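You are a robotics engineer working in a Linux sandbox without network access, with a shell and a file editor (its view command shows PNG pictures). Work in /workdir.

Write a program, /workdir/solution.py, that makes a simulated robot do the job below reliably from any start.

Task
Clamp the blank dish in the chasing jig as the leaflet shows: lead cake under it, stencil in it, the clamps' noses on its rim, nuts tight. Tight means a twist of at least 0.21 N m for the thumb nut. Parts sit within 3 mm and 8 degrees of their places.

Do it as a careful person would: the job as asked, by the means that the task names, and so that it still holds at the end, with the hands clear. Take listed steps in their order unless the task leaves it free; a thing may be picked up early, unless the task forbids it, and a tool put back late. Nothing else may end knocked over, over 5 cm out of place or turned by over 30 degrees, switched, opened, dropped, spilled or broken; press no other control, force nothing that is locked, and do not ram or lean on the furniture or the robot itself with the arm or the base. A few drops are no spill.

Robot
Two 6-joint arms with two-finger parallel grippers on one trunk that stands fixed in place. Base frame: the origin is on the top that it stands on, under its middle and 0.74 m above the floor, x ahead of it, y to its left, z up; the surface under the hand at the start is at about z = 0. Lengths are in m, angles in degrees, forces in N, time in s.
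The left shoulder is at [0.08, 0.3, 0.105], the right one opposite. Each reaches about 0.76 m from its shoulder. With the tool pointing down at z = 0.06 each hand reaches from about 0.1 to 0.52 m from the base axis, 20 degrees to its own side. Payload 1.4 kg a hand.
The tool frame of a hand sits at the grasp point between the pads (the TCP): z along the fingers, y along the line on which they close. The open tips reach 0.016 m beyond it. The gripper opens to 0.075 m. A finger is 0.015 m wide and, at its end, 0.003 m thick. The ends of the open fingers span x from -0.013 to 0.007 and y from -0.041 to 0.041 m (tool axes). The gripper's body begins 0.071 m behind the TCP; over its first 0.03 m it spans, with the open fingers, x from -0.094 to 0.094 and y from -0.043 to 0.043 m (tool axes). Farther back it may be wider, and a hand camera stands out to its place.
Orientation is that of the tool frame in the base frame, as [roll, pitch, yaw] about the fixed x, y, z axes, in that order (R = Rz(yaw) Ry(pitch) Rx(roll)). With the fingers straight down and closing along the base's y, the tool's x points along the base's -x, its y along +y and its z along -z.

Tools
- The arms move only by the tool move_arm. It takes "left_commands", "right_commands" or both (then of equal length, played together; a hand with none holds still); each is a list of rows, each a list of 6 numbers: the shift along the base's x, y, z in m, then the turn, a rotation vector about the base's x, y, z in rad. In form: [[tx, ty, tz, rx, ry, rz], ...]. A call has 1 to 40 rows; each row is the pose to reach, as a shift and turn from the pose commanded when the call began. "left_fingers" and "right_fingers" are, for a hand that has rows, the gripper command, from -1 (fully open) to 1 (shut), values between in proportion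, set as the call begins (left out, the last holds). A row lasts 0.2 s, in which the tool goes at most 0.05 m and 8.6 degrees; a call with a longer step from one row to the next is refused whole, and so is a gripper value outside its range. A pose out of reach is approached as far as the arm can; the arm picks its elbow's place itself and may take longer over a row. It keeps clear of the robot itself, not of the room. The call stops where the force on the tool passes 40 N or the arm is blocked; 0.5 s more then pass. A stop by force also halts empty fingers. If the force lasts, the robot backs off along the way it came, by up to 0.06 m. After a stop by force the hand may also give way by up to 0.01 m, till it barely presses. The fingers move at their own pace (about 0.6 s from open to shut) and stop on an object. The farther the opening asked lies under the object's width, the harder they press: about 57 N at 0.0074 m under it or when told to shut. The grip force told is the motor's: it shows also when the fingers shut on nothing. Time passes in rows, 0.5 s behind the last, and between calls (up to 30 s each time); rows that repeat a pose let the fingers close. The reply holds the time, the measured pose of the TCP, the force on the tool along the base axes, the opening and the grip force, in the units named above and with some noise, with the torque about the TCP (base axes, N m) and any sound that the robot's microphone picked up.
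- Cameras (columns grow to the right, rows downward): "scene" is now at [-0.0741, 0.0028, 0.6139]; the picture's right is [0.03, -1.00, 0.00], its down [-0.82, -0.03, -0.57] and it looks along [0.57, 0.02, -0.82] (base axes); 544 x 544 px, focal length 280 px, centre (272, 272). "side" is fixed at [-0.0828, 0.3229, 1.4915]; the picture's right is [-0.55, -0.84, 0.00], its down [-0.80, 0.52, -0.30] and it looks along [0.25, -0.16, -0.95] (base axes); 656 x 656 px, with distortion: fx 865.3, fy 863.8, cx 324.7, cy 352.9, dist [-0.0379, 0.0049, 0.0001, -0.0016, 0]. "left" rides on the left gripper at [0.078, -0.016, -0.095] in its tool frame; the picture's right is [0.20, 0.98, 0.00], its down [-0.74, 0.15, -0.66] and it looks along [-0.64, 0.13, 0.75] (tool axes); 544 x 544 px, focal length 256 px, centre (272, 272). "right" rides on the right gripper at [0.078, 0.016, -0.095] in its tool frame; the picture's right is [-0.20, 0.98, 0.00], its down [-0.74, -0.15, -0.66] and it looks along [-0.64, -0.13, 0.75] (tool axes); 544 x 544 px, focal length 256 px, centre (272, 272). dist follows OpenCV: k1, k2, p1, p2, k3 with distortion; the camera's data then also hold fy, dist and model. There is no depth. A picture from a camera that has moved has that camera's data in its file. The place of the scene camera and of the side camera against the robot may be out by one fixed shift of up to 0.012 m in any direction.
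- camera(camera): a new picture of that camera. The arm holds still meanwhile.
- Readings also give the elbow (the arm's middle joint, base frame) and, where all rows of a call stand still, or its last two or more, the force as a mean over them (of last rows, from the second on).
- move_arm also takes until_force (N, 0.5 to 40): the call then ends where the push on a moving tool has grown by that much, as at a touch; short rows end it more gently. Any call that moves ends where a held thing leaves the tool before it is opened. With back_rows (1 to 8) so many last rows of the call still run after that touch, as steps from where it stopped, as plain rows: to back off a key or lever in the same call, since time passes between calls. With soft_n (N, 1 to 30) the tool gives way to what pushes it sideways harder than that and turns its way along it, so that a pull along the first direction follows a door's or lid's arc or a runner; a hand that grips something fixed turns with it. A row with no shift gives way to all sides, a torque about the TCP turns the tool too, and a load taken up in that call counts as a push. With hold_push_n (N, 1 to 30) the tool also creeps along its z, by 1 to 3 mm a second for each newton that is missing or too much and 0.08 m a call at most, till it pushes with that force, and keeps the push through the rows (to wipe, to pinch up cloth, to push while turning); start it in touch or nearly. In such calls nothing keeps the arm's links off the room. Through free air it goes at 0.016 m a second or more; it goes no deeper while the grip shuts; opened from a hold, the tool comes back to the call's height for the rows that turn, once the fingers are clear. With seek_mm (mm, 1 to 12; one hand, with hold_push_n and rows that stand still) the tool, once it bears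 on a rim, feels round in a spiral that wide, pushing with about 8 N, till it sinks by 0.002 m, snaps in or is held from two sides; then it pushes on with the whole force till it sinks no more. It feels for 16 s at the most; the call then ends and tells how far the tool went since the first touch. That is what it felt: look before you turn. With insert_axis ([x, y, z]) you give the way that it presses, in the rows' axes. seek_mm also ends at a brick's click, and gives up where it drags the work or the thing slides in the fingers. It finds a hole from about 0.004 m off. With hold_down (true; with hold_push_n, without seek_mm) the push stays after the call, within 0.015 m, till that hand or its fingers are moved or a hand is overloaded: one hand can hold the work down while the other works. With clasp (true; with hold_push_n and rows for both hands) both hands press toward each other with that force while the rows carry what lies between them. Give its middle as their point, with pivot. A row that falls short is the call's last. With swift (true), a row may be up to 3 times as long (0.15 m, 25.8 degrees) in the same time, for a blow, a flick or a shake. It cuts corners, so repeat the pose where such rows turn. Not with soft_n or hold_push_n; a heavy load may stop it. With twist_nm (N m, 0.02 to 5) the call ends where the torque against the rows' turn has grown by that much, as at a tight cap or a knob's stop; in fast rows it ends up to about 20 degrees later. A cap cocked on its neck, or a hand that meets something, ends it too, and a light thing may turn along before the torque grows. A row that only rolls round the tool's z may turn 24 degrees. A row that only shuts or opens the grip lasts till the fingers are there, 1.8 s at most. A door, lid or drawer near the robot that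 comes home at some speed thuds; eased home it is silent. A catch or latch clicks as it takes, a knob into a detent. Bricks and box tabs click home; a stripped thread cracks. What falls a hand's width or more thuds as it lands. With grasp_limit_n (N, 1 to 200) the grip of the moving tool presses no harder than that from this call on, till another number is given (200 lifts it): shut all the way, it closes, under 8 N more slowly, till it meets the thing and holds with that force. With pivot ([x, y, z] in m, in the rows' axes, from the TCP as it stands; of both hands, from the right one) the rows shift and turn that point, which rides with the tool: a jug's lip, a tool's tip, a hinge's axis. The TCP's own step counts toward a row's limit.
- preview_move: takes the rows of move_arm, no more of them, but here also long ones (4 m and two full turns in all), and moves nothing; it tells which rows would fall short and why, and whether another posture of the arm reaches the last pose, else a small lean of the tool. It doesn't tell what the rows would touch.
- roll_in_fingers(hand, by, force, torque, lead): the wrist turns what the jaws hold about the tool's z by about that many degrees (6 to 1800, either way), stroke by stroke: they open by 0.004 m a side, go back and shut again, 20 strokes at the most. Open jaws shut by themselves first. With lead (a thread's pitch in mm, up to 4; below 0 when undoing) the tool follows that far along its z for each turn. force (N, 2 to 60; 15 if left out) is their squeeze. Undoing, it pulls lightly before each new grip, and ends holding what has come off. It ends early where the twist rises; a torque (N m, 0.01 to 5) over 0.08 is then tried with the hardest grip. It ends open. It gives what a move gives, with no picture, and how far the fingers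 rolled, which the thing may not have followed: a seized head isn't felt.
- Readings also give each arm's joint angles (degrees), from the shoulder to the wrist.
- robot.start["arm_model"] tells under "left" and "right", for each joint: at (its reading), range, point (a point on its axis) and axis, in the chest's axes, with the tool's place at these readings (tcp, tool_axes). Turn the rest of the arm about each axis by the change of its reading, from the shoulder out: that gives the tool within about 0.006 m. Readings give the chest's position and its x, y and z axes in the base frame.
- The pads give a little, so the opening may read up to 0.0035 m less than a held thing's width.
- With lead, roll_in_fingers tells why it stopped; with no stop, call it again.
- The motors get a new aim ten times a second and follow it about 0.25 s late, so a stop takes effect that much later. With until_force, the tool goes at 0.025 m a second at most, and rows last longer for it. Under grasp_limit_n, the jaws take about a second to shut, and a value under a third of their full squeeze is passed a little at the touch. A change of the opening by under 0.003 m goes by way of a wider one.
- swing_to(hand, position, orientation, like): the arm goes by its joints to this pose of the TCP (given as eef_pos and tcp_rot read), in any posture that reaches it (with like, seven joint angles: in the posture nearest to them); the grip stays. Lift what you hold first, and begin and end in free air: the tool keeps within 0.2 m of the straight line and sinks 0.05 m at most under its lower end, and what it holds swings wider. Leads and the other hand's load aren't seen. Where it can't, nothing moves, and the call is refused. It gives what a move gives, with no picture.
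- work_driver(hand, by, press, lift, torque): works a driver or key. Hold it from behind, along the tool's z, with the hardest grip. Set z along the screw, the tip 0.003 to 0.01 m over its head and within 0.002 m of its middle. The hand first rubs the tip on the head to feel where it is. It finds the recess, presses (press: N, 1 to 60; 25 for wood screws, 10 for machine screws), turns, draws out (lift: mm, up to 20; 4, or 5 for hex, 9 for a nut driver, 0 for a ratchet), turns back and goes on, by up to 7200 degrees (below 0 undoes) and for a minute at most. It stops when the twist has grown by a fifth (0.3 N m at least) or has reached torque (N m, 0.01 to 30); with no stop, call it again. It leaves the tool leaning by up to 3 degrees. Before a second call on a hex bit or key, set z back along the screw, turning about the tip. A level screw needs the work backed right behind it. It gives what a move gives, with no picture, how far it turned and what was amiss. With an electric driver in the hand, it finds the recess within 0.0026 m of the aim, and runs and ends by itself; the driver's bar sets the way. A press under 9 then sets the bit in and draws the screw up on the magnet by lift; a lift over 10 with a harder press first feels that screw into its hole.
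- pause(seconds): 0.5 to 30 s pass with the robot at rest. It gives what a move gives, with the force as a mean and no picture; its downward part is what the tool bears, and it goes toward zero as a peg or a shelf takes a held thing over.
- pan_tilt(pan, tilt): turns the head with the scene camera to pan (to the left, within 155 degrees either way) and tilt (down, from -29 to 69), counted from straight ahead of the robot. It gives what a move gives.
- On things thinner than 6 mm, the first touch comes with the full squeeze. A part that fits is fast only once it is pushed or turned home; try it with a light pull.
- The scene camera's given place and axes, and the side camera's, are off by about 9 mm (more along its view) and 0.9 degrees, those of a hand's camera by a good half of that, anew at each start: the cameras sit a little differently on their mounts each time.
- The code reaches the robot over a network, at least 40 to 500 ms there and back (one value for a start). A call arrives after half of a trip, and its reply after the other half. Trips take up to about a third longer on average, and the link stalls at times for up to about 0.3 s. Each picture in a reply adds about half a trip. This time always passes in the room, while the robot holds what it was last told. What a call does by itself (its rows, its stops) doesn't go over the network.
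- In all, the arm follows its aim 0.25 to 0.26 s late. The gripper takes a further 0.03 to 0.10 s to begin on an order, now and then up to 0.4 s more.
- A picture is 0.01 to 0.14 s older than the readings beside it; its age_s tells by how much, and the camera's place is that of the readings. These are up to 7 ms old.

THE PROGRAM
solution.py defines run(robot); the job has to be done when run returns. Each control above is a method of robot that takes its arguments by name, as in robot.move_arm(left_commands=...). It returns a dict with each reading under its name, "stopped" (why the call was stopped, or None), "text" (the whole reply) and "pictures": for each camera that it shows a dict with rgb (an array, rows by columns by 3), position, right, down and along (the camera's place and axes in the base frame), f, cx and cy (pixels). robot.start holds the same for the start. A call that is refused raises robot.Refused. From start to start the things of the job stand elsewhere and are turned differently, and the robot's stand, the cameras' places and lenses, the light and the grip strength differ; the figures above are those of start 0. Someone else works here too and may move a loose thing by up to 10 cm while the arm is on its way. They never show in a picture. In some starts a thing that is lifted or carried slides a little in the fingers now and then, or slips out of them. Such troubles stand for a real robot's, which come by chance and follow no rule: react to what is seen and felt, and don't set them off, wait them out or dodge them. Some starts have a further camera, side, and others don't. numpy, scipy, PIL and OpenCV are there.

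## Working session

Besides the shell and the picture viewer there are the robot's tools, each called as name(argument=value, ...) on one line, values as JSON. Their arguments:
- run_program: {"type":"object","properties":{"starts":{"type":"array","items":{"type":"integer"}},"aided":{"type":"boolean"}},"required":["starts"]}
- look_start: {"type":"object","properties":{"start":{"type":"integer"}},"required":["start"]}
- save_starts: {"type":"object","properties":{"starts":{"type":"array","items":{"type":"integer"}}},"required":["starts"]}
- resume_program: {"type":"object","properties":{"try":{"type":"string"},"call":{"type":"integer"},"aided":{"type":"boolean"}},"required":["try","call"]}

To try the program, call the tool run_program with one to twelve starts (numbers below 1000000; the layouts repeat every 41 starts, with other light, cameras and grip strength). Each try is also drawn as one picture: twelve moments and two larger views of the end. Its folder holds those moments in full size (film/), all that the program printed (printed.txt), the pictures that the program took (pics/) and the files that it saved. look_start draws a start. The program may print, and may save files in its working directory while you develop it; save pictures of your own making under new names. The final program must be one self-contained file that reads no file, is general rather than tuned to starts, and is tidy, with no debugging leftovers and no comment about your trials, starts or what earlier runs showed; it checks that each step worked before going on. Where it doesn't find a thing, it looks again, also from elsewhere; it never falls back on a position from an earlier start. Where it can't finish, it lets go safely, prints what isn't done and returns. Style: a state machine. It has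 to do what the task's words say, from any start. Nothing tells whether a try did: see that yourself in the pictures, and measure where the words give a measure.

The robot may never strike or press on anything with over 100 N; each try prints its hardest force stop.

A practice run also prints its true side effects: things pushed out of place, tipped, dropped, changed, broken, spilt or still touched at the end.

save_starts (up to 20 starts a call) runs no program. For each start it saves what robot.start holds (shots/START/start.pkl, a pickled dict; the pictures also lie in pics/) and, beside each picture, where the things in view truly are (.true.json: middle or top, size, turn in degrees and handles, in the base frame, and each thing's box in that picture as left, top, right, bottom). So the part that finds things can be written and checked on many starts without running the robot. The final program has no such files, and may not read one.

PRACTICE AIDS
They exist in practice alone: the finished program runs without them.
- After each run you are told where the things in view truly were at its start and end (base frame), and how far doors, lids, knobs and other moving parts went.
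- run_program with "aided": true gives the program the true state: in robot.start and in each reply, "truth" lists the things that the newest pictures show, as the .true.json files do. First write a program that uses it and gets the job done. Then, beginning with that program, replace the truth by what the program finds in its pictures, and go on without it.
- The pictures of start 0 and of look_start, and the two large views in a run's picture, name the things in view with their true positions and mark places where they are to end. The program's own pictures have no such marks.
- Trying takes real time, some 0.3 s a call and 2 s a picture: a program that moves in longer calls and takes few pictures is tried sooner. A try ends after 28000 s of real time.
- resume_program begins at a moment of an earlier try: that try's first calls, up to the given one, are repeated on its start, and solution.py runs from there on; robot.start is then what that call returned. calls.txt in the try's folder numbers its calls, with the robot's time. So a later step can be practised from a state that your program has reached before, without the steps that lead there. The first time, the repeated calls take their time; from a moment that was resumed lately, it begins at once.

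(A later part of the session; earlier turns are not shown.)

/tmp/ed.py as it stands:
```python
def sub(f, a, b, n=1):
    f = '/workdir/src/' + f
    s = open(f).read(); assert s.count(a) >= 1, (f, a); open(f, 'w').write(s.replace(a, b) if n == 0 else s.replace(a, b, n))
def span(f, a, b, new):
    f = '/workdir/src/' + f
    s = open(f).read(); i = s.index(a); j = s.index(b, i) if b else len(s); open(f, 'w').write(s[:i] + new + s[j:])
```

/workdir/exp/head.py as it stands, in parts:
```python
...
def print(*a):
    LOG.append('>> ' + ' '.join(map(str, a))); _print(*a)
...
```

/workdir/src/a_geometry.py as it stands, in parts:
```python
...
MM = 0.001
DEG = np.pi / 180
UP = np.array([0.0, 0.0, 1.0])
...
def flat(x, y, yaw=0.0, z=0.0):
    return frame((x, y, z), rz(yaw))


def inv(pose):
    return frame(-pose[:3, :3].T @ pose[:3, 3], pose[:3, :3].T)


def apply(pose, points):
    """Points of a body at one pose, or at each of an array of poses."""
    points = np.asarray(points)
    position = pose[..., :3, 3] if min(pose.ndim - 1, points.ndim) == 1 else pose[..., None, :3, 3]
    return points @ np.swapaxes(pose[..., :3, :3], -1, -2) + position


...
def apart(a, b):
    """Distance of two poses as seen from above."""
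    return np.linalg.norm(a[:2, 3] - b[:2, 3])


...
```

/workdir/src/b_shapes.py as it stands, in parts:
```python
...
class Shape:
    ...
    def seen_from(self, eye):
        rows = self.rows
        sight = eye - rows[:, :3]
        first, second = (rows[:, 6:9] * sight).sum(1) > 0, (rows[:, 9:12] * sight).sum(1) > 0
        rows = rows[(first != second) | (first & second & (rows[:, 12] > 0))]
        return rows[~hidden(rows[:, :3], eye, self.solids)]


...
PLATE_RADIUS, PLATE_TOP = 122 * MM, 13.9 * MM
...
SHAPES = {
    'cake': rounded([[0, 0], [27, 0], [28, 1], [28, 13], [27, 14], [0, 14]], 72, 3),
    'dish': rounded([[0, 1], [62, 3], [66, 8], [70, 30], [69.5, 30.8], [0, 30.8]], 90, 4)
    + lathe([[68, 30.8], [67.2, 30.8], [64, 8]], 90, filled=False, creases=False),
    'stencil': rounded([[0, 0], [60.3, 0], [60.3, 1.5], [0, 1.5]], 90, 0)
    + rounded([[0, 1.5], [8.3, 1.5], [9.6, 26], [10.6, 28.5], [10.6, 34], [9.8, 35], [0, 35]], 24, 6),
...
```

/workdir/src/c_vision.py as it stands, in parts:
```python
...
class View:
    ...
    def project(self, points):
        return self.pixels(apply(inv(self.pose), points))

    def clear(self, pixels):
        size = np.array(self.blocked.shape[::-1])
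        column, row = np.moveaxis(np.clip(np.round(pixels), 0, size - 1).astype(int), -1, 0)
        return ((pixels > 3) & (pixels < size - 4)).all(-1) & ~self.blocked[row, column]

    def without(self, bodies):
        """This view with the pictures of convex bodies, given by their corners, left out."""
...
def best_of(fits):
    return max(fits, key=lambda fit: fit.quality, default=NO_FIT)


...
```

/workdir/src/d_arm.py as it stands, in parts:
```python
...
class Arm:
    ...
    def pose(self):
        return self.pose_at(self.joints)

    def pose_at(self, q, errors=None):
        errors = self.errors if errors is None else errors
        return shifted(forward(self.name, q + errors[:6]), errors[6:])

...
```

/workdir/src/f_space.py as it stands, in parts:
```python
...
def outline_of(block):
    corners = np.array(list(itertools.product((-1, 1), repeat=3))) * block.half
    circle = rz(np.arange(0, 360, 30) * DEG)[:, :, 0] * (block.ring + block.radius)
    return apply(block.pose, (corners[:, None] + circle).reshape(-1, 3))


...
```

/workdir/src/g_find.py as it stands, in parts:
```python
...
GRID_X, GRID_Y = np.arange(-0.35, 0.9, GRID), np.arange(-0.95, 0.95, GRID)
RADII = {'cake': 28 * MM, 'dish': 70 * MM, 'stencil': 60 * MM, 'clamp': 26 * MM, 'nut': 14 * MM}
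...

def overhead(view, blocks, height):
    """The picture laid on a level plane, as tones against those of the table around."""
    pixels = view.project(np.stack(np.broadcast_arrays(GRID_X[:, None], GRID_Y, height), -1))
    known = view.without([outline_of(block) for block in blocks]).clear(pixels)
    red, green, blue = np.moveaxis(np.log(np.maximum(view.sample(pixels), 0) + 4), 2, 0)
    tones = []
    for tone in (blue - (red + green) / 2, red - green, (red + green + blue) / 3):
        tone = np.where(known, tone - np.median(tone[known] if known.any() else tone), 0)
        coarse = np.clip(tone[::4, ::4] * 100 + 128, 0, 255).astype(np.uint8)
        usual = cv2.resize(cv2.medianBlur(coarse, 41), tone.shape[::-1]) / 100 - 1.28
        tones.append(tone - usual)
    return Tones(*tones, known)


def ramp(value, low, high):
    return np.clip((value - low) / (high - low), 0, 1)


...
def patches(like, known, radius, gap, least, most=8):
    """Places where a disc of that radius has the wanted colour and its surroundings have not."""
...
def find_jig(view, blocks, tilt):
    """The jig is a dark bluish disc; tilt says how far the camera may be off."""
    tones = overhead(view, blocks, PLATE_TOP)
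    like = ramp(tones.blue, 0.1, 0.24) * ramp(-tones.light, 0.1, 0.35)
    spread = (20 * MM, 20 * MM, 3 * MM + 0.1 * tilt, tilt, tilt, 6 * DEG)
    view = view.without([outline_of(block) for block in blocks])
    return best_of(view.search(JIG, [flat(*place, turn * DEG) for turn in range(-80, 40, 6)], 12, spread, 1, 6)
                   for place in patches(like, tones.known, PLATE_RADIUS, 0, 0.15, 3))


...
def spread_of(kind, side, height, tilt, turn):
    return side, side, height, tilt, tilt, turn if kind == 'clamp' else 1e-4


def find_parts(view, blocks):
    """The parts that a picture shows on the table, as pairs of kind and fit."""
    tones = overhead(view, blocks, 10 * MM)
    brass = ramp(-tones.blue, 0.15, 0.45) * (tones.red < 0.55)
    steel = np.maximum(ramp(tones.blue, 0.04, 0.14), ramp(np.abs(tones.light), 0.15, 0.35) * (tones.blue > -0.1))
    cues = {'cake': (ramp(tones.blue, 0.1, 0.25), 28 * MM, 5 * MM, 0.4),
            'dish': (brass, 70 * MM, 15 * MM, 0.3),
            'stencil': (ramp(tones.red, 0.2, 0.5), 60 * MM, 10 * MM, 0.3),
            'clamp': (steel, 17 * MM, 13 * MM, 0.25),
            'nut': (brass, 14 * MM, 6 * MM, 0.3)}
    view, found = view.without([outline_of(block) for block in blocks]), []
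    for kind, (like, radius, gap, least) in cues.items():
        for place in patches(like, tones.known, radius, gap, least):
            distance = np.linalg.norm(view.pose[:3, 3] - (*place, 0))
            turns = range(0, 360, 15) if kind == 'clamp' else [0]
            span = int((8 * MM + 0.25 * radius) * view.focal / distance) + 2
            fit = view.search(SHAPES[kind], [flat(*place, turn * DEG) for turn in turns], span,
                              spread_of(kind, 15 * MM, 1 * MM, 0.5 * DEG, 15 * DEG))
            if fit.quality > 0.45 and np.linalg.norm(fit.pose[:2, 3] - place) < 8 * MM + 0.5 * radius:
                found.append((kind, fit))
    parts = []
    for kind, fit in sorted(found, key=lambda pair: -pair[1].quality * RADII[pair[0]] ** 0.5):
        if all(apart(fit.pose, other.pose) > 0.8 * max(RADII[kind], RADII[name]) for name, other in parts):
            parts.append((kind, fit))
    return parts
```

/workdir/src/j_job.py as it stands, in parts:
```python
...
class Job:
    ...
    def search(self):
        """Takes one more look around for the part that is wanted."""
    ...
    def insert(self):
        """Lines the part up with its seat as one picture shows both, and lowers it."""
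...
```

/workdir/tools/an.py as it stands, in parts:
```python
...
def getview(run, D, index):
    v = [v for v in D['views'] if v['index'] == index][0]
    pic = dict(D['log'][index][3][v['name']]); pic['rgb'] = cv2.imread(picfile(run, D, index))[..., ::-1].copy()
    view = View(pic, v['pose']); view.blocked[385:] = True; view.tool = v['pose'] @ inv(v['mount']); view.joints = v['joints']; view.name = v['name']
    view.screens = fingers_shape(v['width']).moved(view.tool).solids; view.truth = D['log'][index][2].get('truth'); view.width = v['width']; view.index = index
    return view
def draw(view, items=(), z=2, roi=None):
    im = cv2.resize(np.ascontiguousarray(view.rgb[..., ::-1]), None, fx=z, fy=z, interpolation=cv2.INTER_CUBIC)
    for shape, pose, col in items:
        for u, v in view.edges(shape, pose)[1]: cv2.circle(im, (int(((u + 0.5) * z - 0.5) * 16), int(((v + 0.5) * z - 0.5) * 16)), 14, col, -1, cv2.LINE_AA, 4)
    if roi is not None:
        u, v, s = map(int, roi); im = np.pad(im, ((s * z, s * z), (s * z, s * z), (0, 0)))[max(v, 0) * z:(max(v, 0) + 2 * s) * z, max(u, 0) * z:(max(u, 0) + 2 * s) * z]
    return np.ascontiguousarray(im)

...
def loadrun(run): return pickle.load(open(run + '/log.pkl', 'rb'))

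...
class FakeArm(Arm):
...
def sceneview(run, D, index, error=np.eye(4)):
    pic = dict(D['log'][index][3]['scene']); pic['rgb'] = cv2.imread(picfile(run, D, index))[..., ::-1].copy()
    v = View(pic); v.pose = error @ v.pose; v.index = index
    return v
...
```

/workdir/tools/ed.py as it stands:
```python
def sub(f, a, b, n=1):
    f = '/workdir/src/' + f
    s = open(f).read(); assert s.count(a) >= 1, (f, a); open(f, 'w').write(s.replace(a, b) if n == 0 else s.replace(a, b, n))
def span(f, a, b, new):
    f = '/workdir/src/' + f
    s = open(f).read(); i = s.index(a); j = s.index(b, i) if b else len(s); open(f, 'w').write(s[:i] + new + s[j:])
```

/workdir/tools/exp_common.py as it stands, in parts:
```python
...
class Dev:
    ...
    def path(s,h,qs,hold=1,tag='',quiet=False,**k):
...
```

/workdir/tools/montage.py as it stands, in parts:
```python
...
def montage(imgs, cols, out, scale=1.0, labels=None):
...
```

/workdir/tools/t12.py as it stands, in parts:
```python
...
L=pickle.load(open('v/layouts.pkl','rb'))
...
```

```bash
cd /workdir && python3 - <<'E'
import sys; sys.path.insert(0,'tools')
from ed import *
span('g_find.py', 'def overhead(', '    red, green, blue =', '''def overhead(view, height, within=True):
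    """The picture laid on a level plane, as tones against those of the table around."""
    pixels = view.project(CELLS + height * UP)
    known = view.clear(pixels) & within
''')
sub('g_find.py', "RADII = ", "CELLS = np.stack(np.broadcast_arrays(GRID_X[:, None], GRID_Y, 0.0), -1)\nRADII = ")
sub('g_find.py', """    tones = overhead(view, blocks, PLATE_TOP)
""", """    view = view.without([outline_of(block) for block in blocks])
    tones = overhead(view, PLATE_TOP)
""")
sub('g_find.py', """    view = view.without([outline_of(block) for block in blocks])
    return best_of(""", "    return best_of(")
span('g_find.py', 'def find_parts(', None, '''class XFit(Fit):  #DEV
    pass  #DEV


def on_bench(jig, points):
    x, y, _ = np.moveaxis(apply(inv(jig), points), -1, 0)
    return (np.abs(x) < 0.40) & (y > -0.71) & (y < 0.54)


def find_parts(view, blocks, jig):
    """The parts that a picture shows on the table, as pairs of kind and fit."""
    view, found = view.without([outline_of(block) for block in blocks]), []
    tones = overhead(view, 10 * MM, on_bench(jig, CELLS))
    brass = ramp(-tones.blue, 0.2, 0.45) * (tones.red < 0.42)
    steel = np.maximum(ramp(tones.blue, 0.04, 0.14), ramp(np.abs(tones.light), 0.15, 0.35) * (tones.blue > -0.1))
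    cues = {'cake': (ramp(tones.blue, 0.08, 0.18), 28 * MM, 5 * MM, 0.4),
            'dish': (brass, 70 * MM, 15 * MM, 0.3),
            'stencil': (ramp(tones.red, 0.25, 0.5), 60 * MM, 10 * MM, 0.3),
            'clamp': (steel, 17 * MM, 13 * MM, 0.2),
            'nut': (brass, 14 * MM, 6 * MM, 0.3)}
    for kind, (like, radius, gap, least) in cues.items():
        for place in patches(like, tones.known, radius, gap, least):
            distance = np.linalg.norm(view.pose[:3, 3] - (*place, 0))
            turns = range(0, 360, 15) if kind == 'clamp' else [0]
            span = int((8 * MM + 0.25 * radius) * view.focal / distance) + 2
            fit = view.search(SHAPES[kind], [flat(*place, turn * DEG) for turn in turns], span,
                              spread_of(kind, 15 * MM, 1 * MM, 0.5 * DEG, 15 * DEG))
            if fit.quality > 0.4 and np.linalg.norm(fit.pose[:2, 3] - place) < 8 * MM + 0.5 * radius:
                fit = XFit(*fit)  #DEV
                d = np.linalg.norm(CELLS[..., :2] - fit.pose[:2, 3], axis=2)  #DEV
                inner = d < (10 * MM if kind == 'clamp' else 0.8 * radius); ring = (d > RADII[kind] + 6 * MM) & (d < RADII[kind] + 20 * MM)  #DEV
                fit.extra = (tones.known[inner].mean(), tones.known[ring].mean(), like[inner & tones.known].mean(), *[np.median(t[inner & tones.known]) for t in tones[:3]], *[np.median(t[ring & tones.known]) for t in tones[:3]], fit.count / len(SHAPES[kind].seen_from((inv(fit.pose) @ view.pose)[:3, 3])))  #DEV
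                found.append((kind, fit))
    return found


''')
E
export OMP_NUM_THREADS=1 OPENBLAS_NUM_THREADS=1; time (python3 tools/d1.py /tmp/d1.pkl runs/017_start* 2>/dev/null & python3 tools/d1.py /tmp/d2.pkl runs/016_start* 2>/dev/null; wait); cat > tools/d2.py <<'E'
import sys, collections; sys.path.insert(0,'tools')
from an import *
O=pickle.load(open('/tmp/d1.pkl','rb'))+pickle.load(open('/tmp/d2.pkl','rb'))
print('time',np.mean([o['time'] for o in O]))
for cam in ('scene','hand'):
  for kind in RADII:
    T,F=[],[]; miss=0; nvis=0
    for o in O:
        if (o['name']=='scene')!=(cam=='scene'): continue
        tol=0.035 if cam=='scene' else 0.025
        for k,p,q,n,*x in o['found']:
            if k==kind: (T if any(k==a and apart(p,b)<tol for a,b in o['parts']) else F).append([q,np.linalg.norm(o['eye']-p[:3,3]),*x])
        for a,b in o['vis']:
            if a==kind:
                nvis+=1; miss+=not any(k==a and apart(p,b)<tol for k,p,*_ in o['found'])
    print(cam,kind,'true',len(T),'false',len(F),'missed',miss,'of',nvis)
    if len(sys.argv)>1:
      for p in (5,50,95): print('   T',p,np.nanpercentile(T,p,axis=0))
      if F:
        for p in (5,50,95): print('   F',p,np.nanpercentile(F,p,axis=0))
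E
python3 tools/d2.py 1
```

```text
time 1.8389647006988525
scene cake true 31 false 15 missed 0 of 15
   T 5 [ 0.9   0.68  0.25  0.31  1.    0.22 -0.07 -0.4  -0.02 -0.01 -0.3   0.32]
   T 50 [ 1.    0.79  0.95  0.65  1.    0.23 -0.06 -0.25  0.01 -0.   -0.01  0.71]
   T 95 [ 1.    1.06  1.    1.    1.    0.26 -0.05  0.07  0.02  0.    0.22  1.  ]
   F 5 [ 0.41  0.71  0.32  0.26  0.85  0.19 -0.16 -0.96 -0.08 -0.01 -0.6   0.28]
   F 50 [ 0.53  0.93  0.54  0.5   0.99  0.22 -0.05 -0.67  0.02 -0.01 -0.01  0.5 ]
   F 95 [ 0.77  0.99  0.86  0.65  1.    0.33 -0.04 -0.5   0.04  0.03  0.12  0.69]
scene dish true 56 false 0 missed 0 of 11
   T 5 [ 0.69  0.67  0.18  0.28  1.   -0.87  0.16 -0.9  -0.06 -0.01 -0.36  0.27]
   T 50 [ 0.84  0.74  0.42  0.43  1.   -0.78  0.2  -0.7  -0.    0.   -0.06  0.41]
   T 95 [ 0.95  0.85  1.    1.    1.   -0.72  0.22 -0.04  0.01  0.02  0.4   1.  ]
scene stencil true 47 false 1 missed 0 of 26
   T 5 [ 0.75  0.78  0.31  0.38  0.59 -0.36  0.47 -0.77 -0.02  0.   -0.13  0.27]
   T 50 [ 1.    0.91  1.    0.76  0.91 -0.32  0.66 -0.66 -0.    0.   -0.    0.84]
   T 95 [ 1.    1.04  1.    1.    0.96 -0.22  0.73 -0.49  0.01  0.01  0.11  1.  ]
   F 5 [ 0.76  0.84  0.67  0.55  0.95 -0.37  0.75 -0.72 -0.01  0.   -0.54  0.54]
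   F 50 [ 0.76  0.84  0.67  0.55  0.95 -0.37  0.75 -0.72 -0.01  0.   -0.54  0.54]
   F 95 [ 0.76  0.84  0.67  0.55  0.95 -0.37  0.75 -0.72 -0.01  0.   -0.54  0.54]
scene clamp true 96 false 154 missed 6 of 78
   T 5 [ 0.73  0.63  0.39  0.43  0.58  0.04 -0.04 -0.37 -0.01 -0.   -0.12  0.41]
   T 50 [ 0.88  0.72  1.    0.99  0.83  0.1  -0.02 -0.18  0.   -0.   -0.03  1.  ]
   T 95 [ 0.97  0.88  1.    1.    0.98  0.15 -0.    0.11  0.01  0.01  0.06  1.  ]
   F 5 [ 0.41  0.63  0.03  0.25  0.44 -0.07 -0.14 -1.17 -0.04 -0.01 -0.33  0.22]
   F 50 [ 0.54  0.8   0.73  0.5   1.    0.04 -0.01 -0.62 -0.   -0.   -0.04  0.75]
   F 95 [0.95 1.08 1.   1.   1.   0.3  0.04 0.23 0.02 0.01 0.18 1.  ]
scene nut true 114 false 55 missed 1 of 104
   T 5 [ 0.89  0.65  0.31  0.42  0.95 -0.82  0.14 -0.7  -0.02 -0.   -0.16  0.34]
   T 50 [ 1.    0.76  1.    1.    1.   -0.74  0.19 -0.57 -0.    0.   -0.06  1.  ]
   T 95 [ 1.    0.89  1.    1.    1.   -0.61  0.21 -0.11  0.01  0.01  0.02  1.  ]
   F 5 [ 0.42  0.66  0.57  0.51  0.53 -1.7   0.11 -1.35 -0.82  0.   -0.81  0.55]
   F 50 [ 0.51  0.78  1.    1.    0.92 -1.05  0.24 -1.09 -0.27  0.1  -0.43  1.  ]
   F 95 [ 0.67  0.99  1.    1.    1.   -0.34  0.34 -0.12 -0.01  0.21  0.12  1.  ]
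hand cake true 31 false 6 missed 3 of 23
   T 5 [ 0.96  0.34  0.54  0.43  0.97  0.21 -0.08 -0.38  0.   -0.02 -0.12  0.44]
   T 50 [ 1.    0.56  1.    0.99  1.    0.22 -0.06 -0.24  0.02 -0.01  0.02  1.  ]
   T 95 [ 1.    0.7   1.    1.    1.    0.26 -0.04 -0.09  0.07 -0.    0.12  1.  ]
   F 5 [ 0.41  0.2   0.34  0.35  0.45  0.1  -0.04 -0.79 -0.01 -0.01 -0.32  0.41]
   F 50 [ 0.47  0.34  0.61  0.46  0.92  0.19 -0.04 -0.71  0.01 -0.    0.    0.49]
   F 95 [ 0.52  0.44  0.83  0.55  0.98  0.2  -0.02  0.19  0.02  0.    0.08  0.56]
hand dish true 17 false 3 missed 10 of 13
   T 5 [ 0.6   0.29  0.43  0.43  0.82 -0.95  0.13 -0.88 -0.74 -0.   -0.97  0.46]
   T 50 [ 0.75  0.45  0.85  0.59  1.   -0.85  0.2  -0.58 -0.06  0.01 -0.66  0.61]
   T 95 [ 0.83  0.6   1.    0.89  1.   -0.57  0.22 -0.13  0.01  0.19 -0.17  0.9 ]
   F 5 [ 0.45  0.97  0.41  0.25  0.58 -0.38  0.22 -0.88 -0.22  0.02 -0.71  0.18]
   F 50 [ 0.85  1.03  0.55  0.34  0.68 -0.37  0.23 -0.87 -0.06  0.04 -0.29  0.25]
   F 95 [ 0.91  1.13  0.63  0.43  0.69 -0.37  0.23 -0.87 -0.02  0.14 -0.23  0.66]
hand stencil true 69 false 3 missed 3 of 30
   T 5 [ 0.83  0.36  0.18  0.39  0.55 -0.36  0.47 -0.67 -0.02 -0.   -0.09  0.29]
   T 50 [ 0.99  0.51  0.54  0.5   0.84 -0.32  0.68 -0.57 -0.01  0.   -0.01  0.52]
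   T 95 [ 1.    0.66  1.    1.    0.96 -0.23  0.77 -0.5   0.    0.01  0.08  1.  ]
   F 5 [ 0.41  0.31  0.42  0.17  0.53 -0.28  0.59 -0.44 -0.    0.    0.04  0.37]
   F 50 [ 0.47  0.31  0.59  0.53  0.54 -0.27  0.62 -0.43 -0.    0.    0.04  0.56]
   F 95 [ 0.73  0.61  0.61  0.54  0.94 -0.26  0.62 -0.38 -0.    0.08  0.19  0.58]
hand clamp true 70 false 156 missed 19 of 56
   T 5 [ 0.47  0.23  0.16  0.4   0.52  0.01 -0.05 -0.48 -0.02 -0.   -0.2   0.3 ]
   T 50 [ 0.81  0.36  1.    0.63  0.87  0.09 -0.02 -0.26  0.   -0.   -0.03  0.86]
   T 95 [0.96 0.63 1.   1.   1.   0.18 0.01 0.34 0.02 0.01 0.1  1.  ]
   F 5 [ 0.41  0.2   0.    0.17  0.22 -0.23 -0.12 -1.35 -0.32 -0.01 -0.73  0.14]
   F 50 [ 0.55  0.34  0.35  0.47  1.    0.01 -0.   -0.69 -0.   -0.   -0.07  0.44]
   F 95 [ 1.    0.72  1.    1.    1.    0.27  0.14 -0.01  0.02  0.07  0.1   1.  ]
hand nut true 100 false 69 missed 4 of 78
   T 5 [ 0.8   0.16  0.08  0.39  0.87 -0.91  0.11 -0.79 -0.03 -0.   -0.39  0.22]
   T 50 [ 0.94  0.35  1.    0.91  1.   -0.76  0.19 -0.54 -0.    0.   -0.05  1.  ]
   T 95 [ 1.    0.65  1.    1.    1.   -0.46  0.22 -0.02  0.01  0.01  0.08  1.  ]
   F 5 [ 0.41  0.32  0.49  0.24  0.8  -1.08  0.18 -1.16 -0.84  0.   -1.    0.26]
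   F 50 [ 0.52  0.52  1.    0.96  1.   -0.85  0.22 -0.88 -0.67  0.18 -0.72  1.  ]
   F 95 [ 0.78  0.9   1.    1.    1.   -0.41  0.28 -0.49 -0.    0.22 -0.11  1.  ]
real	3m7.298s
user	5m53.800s
sys	0m2.416s
```

```bash
cd /workdir && python3 - <<'E'
import sys; sys.path.insert(0,'tools')
from ed import *
span('g_find.py', 'class XFit(', 'def on_bench', '')
span('g_find.py', 'def find_parts(', None, '''def likeness(kind, tones):
    """How well each cell has the colour of that kind of part."""
    blue, red, light, known = tones
    if kind in ('dish', 'nut'):
        return ramp(-blue, 0.2, 0.45) * (red < 0.42)
    if kind == 'stencil':
        return ramp(red, 0.25, 0.5)
    if kind == 'cake':
        return ramp(blue, 0.08, 0.18) * (light > -0.5)
    return np.maximum(ramp(blue, 0.03, 0.1), ramp(np.abs(light), 0.12, 0.3) * (blue > -0.1)) * (light > -0.6)


def find_parts(view, blocks, jig):
    """The parts that a picture shows on the bench, as pairs of kind and fit."""
    view, found = view.without([outline_of(block) for block in blocks]), []
    low, high = (overhead(view, height, on_bench(jig, CELLS)) for height in (10 * MM, 22 * MM))
    for kind, (radius, gap, least) in LOOKS.items():
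        tones = high if kind == 'dish' else low
        like = likeness(kind, tones)
        for place in patches(like, tones.known, radius, gap, 0.2):
            if any(np.linalg.norm(fit.pose[:2, 3] - place) < RADII[other] for other, fit in found):
                continue
            distance = np.linalg.norm(view.pose[:3, 3] - (*place, 0))
            turns = range(0, 360, 15) if kind == 'clamp' else [0]
            span = int((8 * MM + 0.25 * radius) * view.focal / distance) + 2
            fit = view.search(SHAPES[kind], [flat(*place, turn * DEG) for turn in turns], span,
                              spread_of(kind, 15 * MM, 1 * MM, 0.5 * DEG, 15 * DEG))
            inside = np.linalg.norm(CELLS[..., :2] - fit.pose[:2, 3], axis=2) < 0.8 * radius
            if fit.quality > least and (like * tones.known)[inside].mean() > (0.25 if radius > 40 * MM else 0.4):
                found.append((kind, fit))
    return found


''')
sub('g_find.py', "Tones = ", """# The radius of a part's patch of colour, the gap to the bench around it, and the least quality of its fit.
LOOKS = {'dish': (70 * MM, 15 * MM, 0.6), 'stencil': (60 * MM, 10 * MM, 0.75), 'cake': (28 * MM, 5 * MM, 0.82),
         'nut': (14 * MM, 6 * MM, 0.78), 'clamp': (17 * MM, 13 * MM, 0.62)}
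Tones = """)
E
export OMP_NUM_THREADS=1 OPENBLAS_NUM_THREADS=1; time (python3 tools/d1.py /tmp/d1.pkl runs/017_start* 2>/dev/null & python3 tools/d1.py /tmp/d2.pkl runs/016_start* 2>/dev/null; wait); python3 tools/d2.py; cat > tools/d3.py <<'E'
import sys, collections; sys.path.insert(0,'tools')
from an import *
O=pickle.load(open('/tmp/d1.pkl','rb'))+pickle.load(open('/tmp/d2.pkl','rb'))
ims=[];L=[]
for o in O:
    tol=0.035 if o['name']=='scene' else 0.025
    bad=[(k,p,'F%.2f'%q) for k,p,q,n,*x in o['found'] if not any(k==a and apart(p,b)<tol for a,b in o['parts'])]
    bad+=[(a,b,'miss') for a,b in o['vis'] if not any(k==a and apart(p,b)<tol for k,p,*_ in o['found'])]
    if not bad: continue
    D=loadrun(o['run']); st=D['states'][-1]
    if o['name']=='scene': view=sceneview(o['run'],D,o['index'],st['scene_error'])
    else:
        view=getview(o['run'],D,o['index']); a=FakeArm(o['name']); a.errors=st['arms'][o['name']]['errors']; v=[v for v in D['views'] if v['index']==o['index']][0]; view.pose=a.pose_at(v['joints'])@v['mount']
    for k,p,l in bad:
        u=view.project(p[:3,3]+0.006*UP); ims.append(draw(view,[(SHAPES[k],p,(0,0,255))] if l!='miss' else [],2,(u[0],u[1],36))); L.append(k[:2]+l+o['name'][0])
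montage(ims[:70],10,'v/m.png',1,L[:70])
E
python3 tools/d3.py
```

```text
time 2.0010092294760766
scene cake true 23 false 0 missed 0 of 15
scene dish true 26 false 0 missed 0 of 11
scene stencil true 29 false 1 missed 1 of 26
scene clamp true 93 false 13 missed 2 of 78
scene nut true 108 false 0 missed 1 of 104
hand cake true 30 false 0 missed 3 of 23
hand dish true 42 false 4 missed 2 of 13
hand stencil true 40 false 1 missed 0 of 30
hand clamp true 66 false 17 missed 9 of 56
hand nut true 99 false 19 missed 5 of 78
real	3m21.159s
user	6m20.814s
sys	0m4.508s
```

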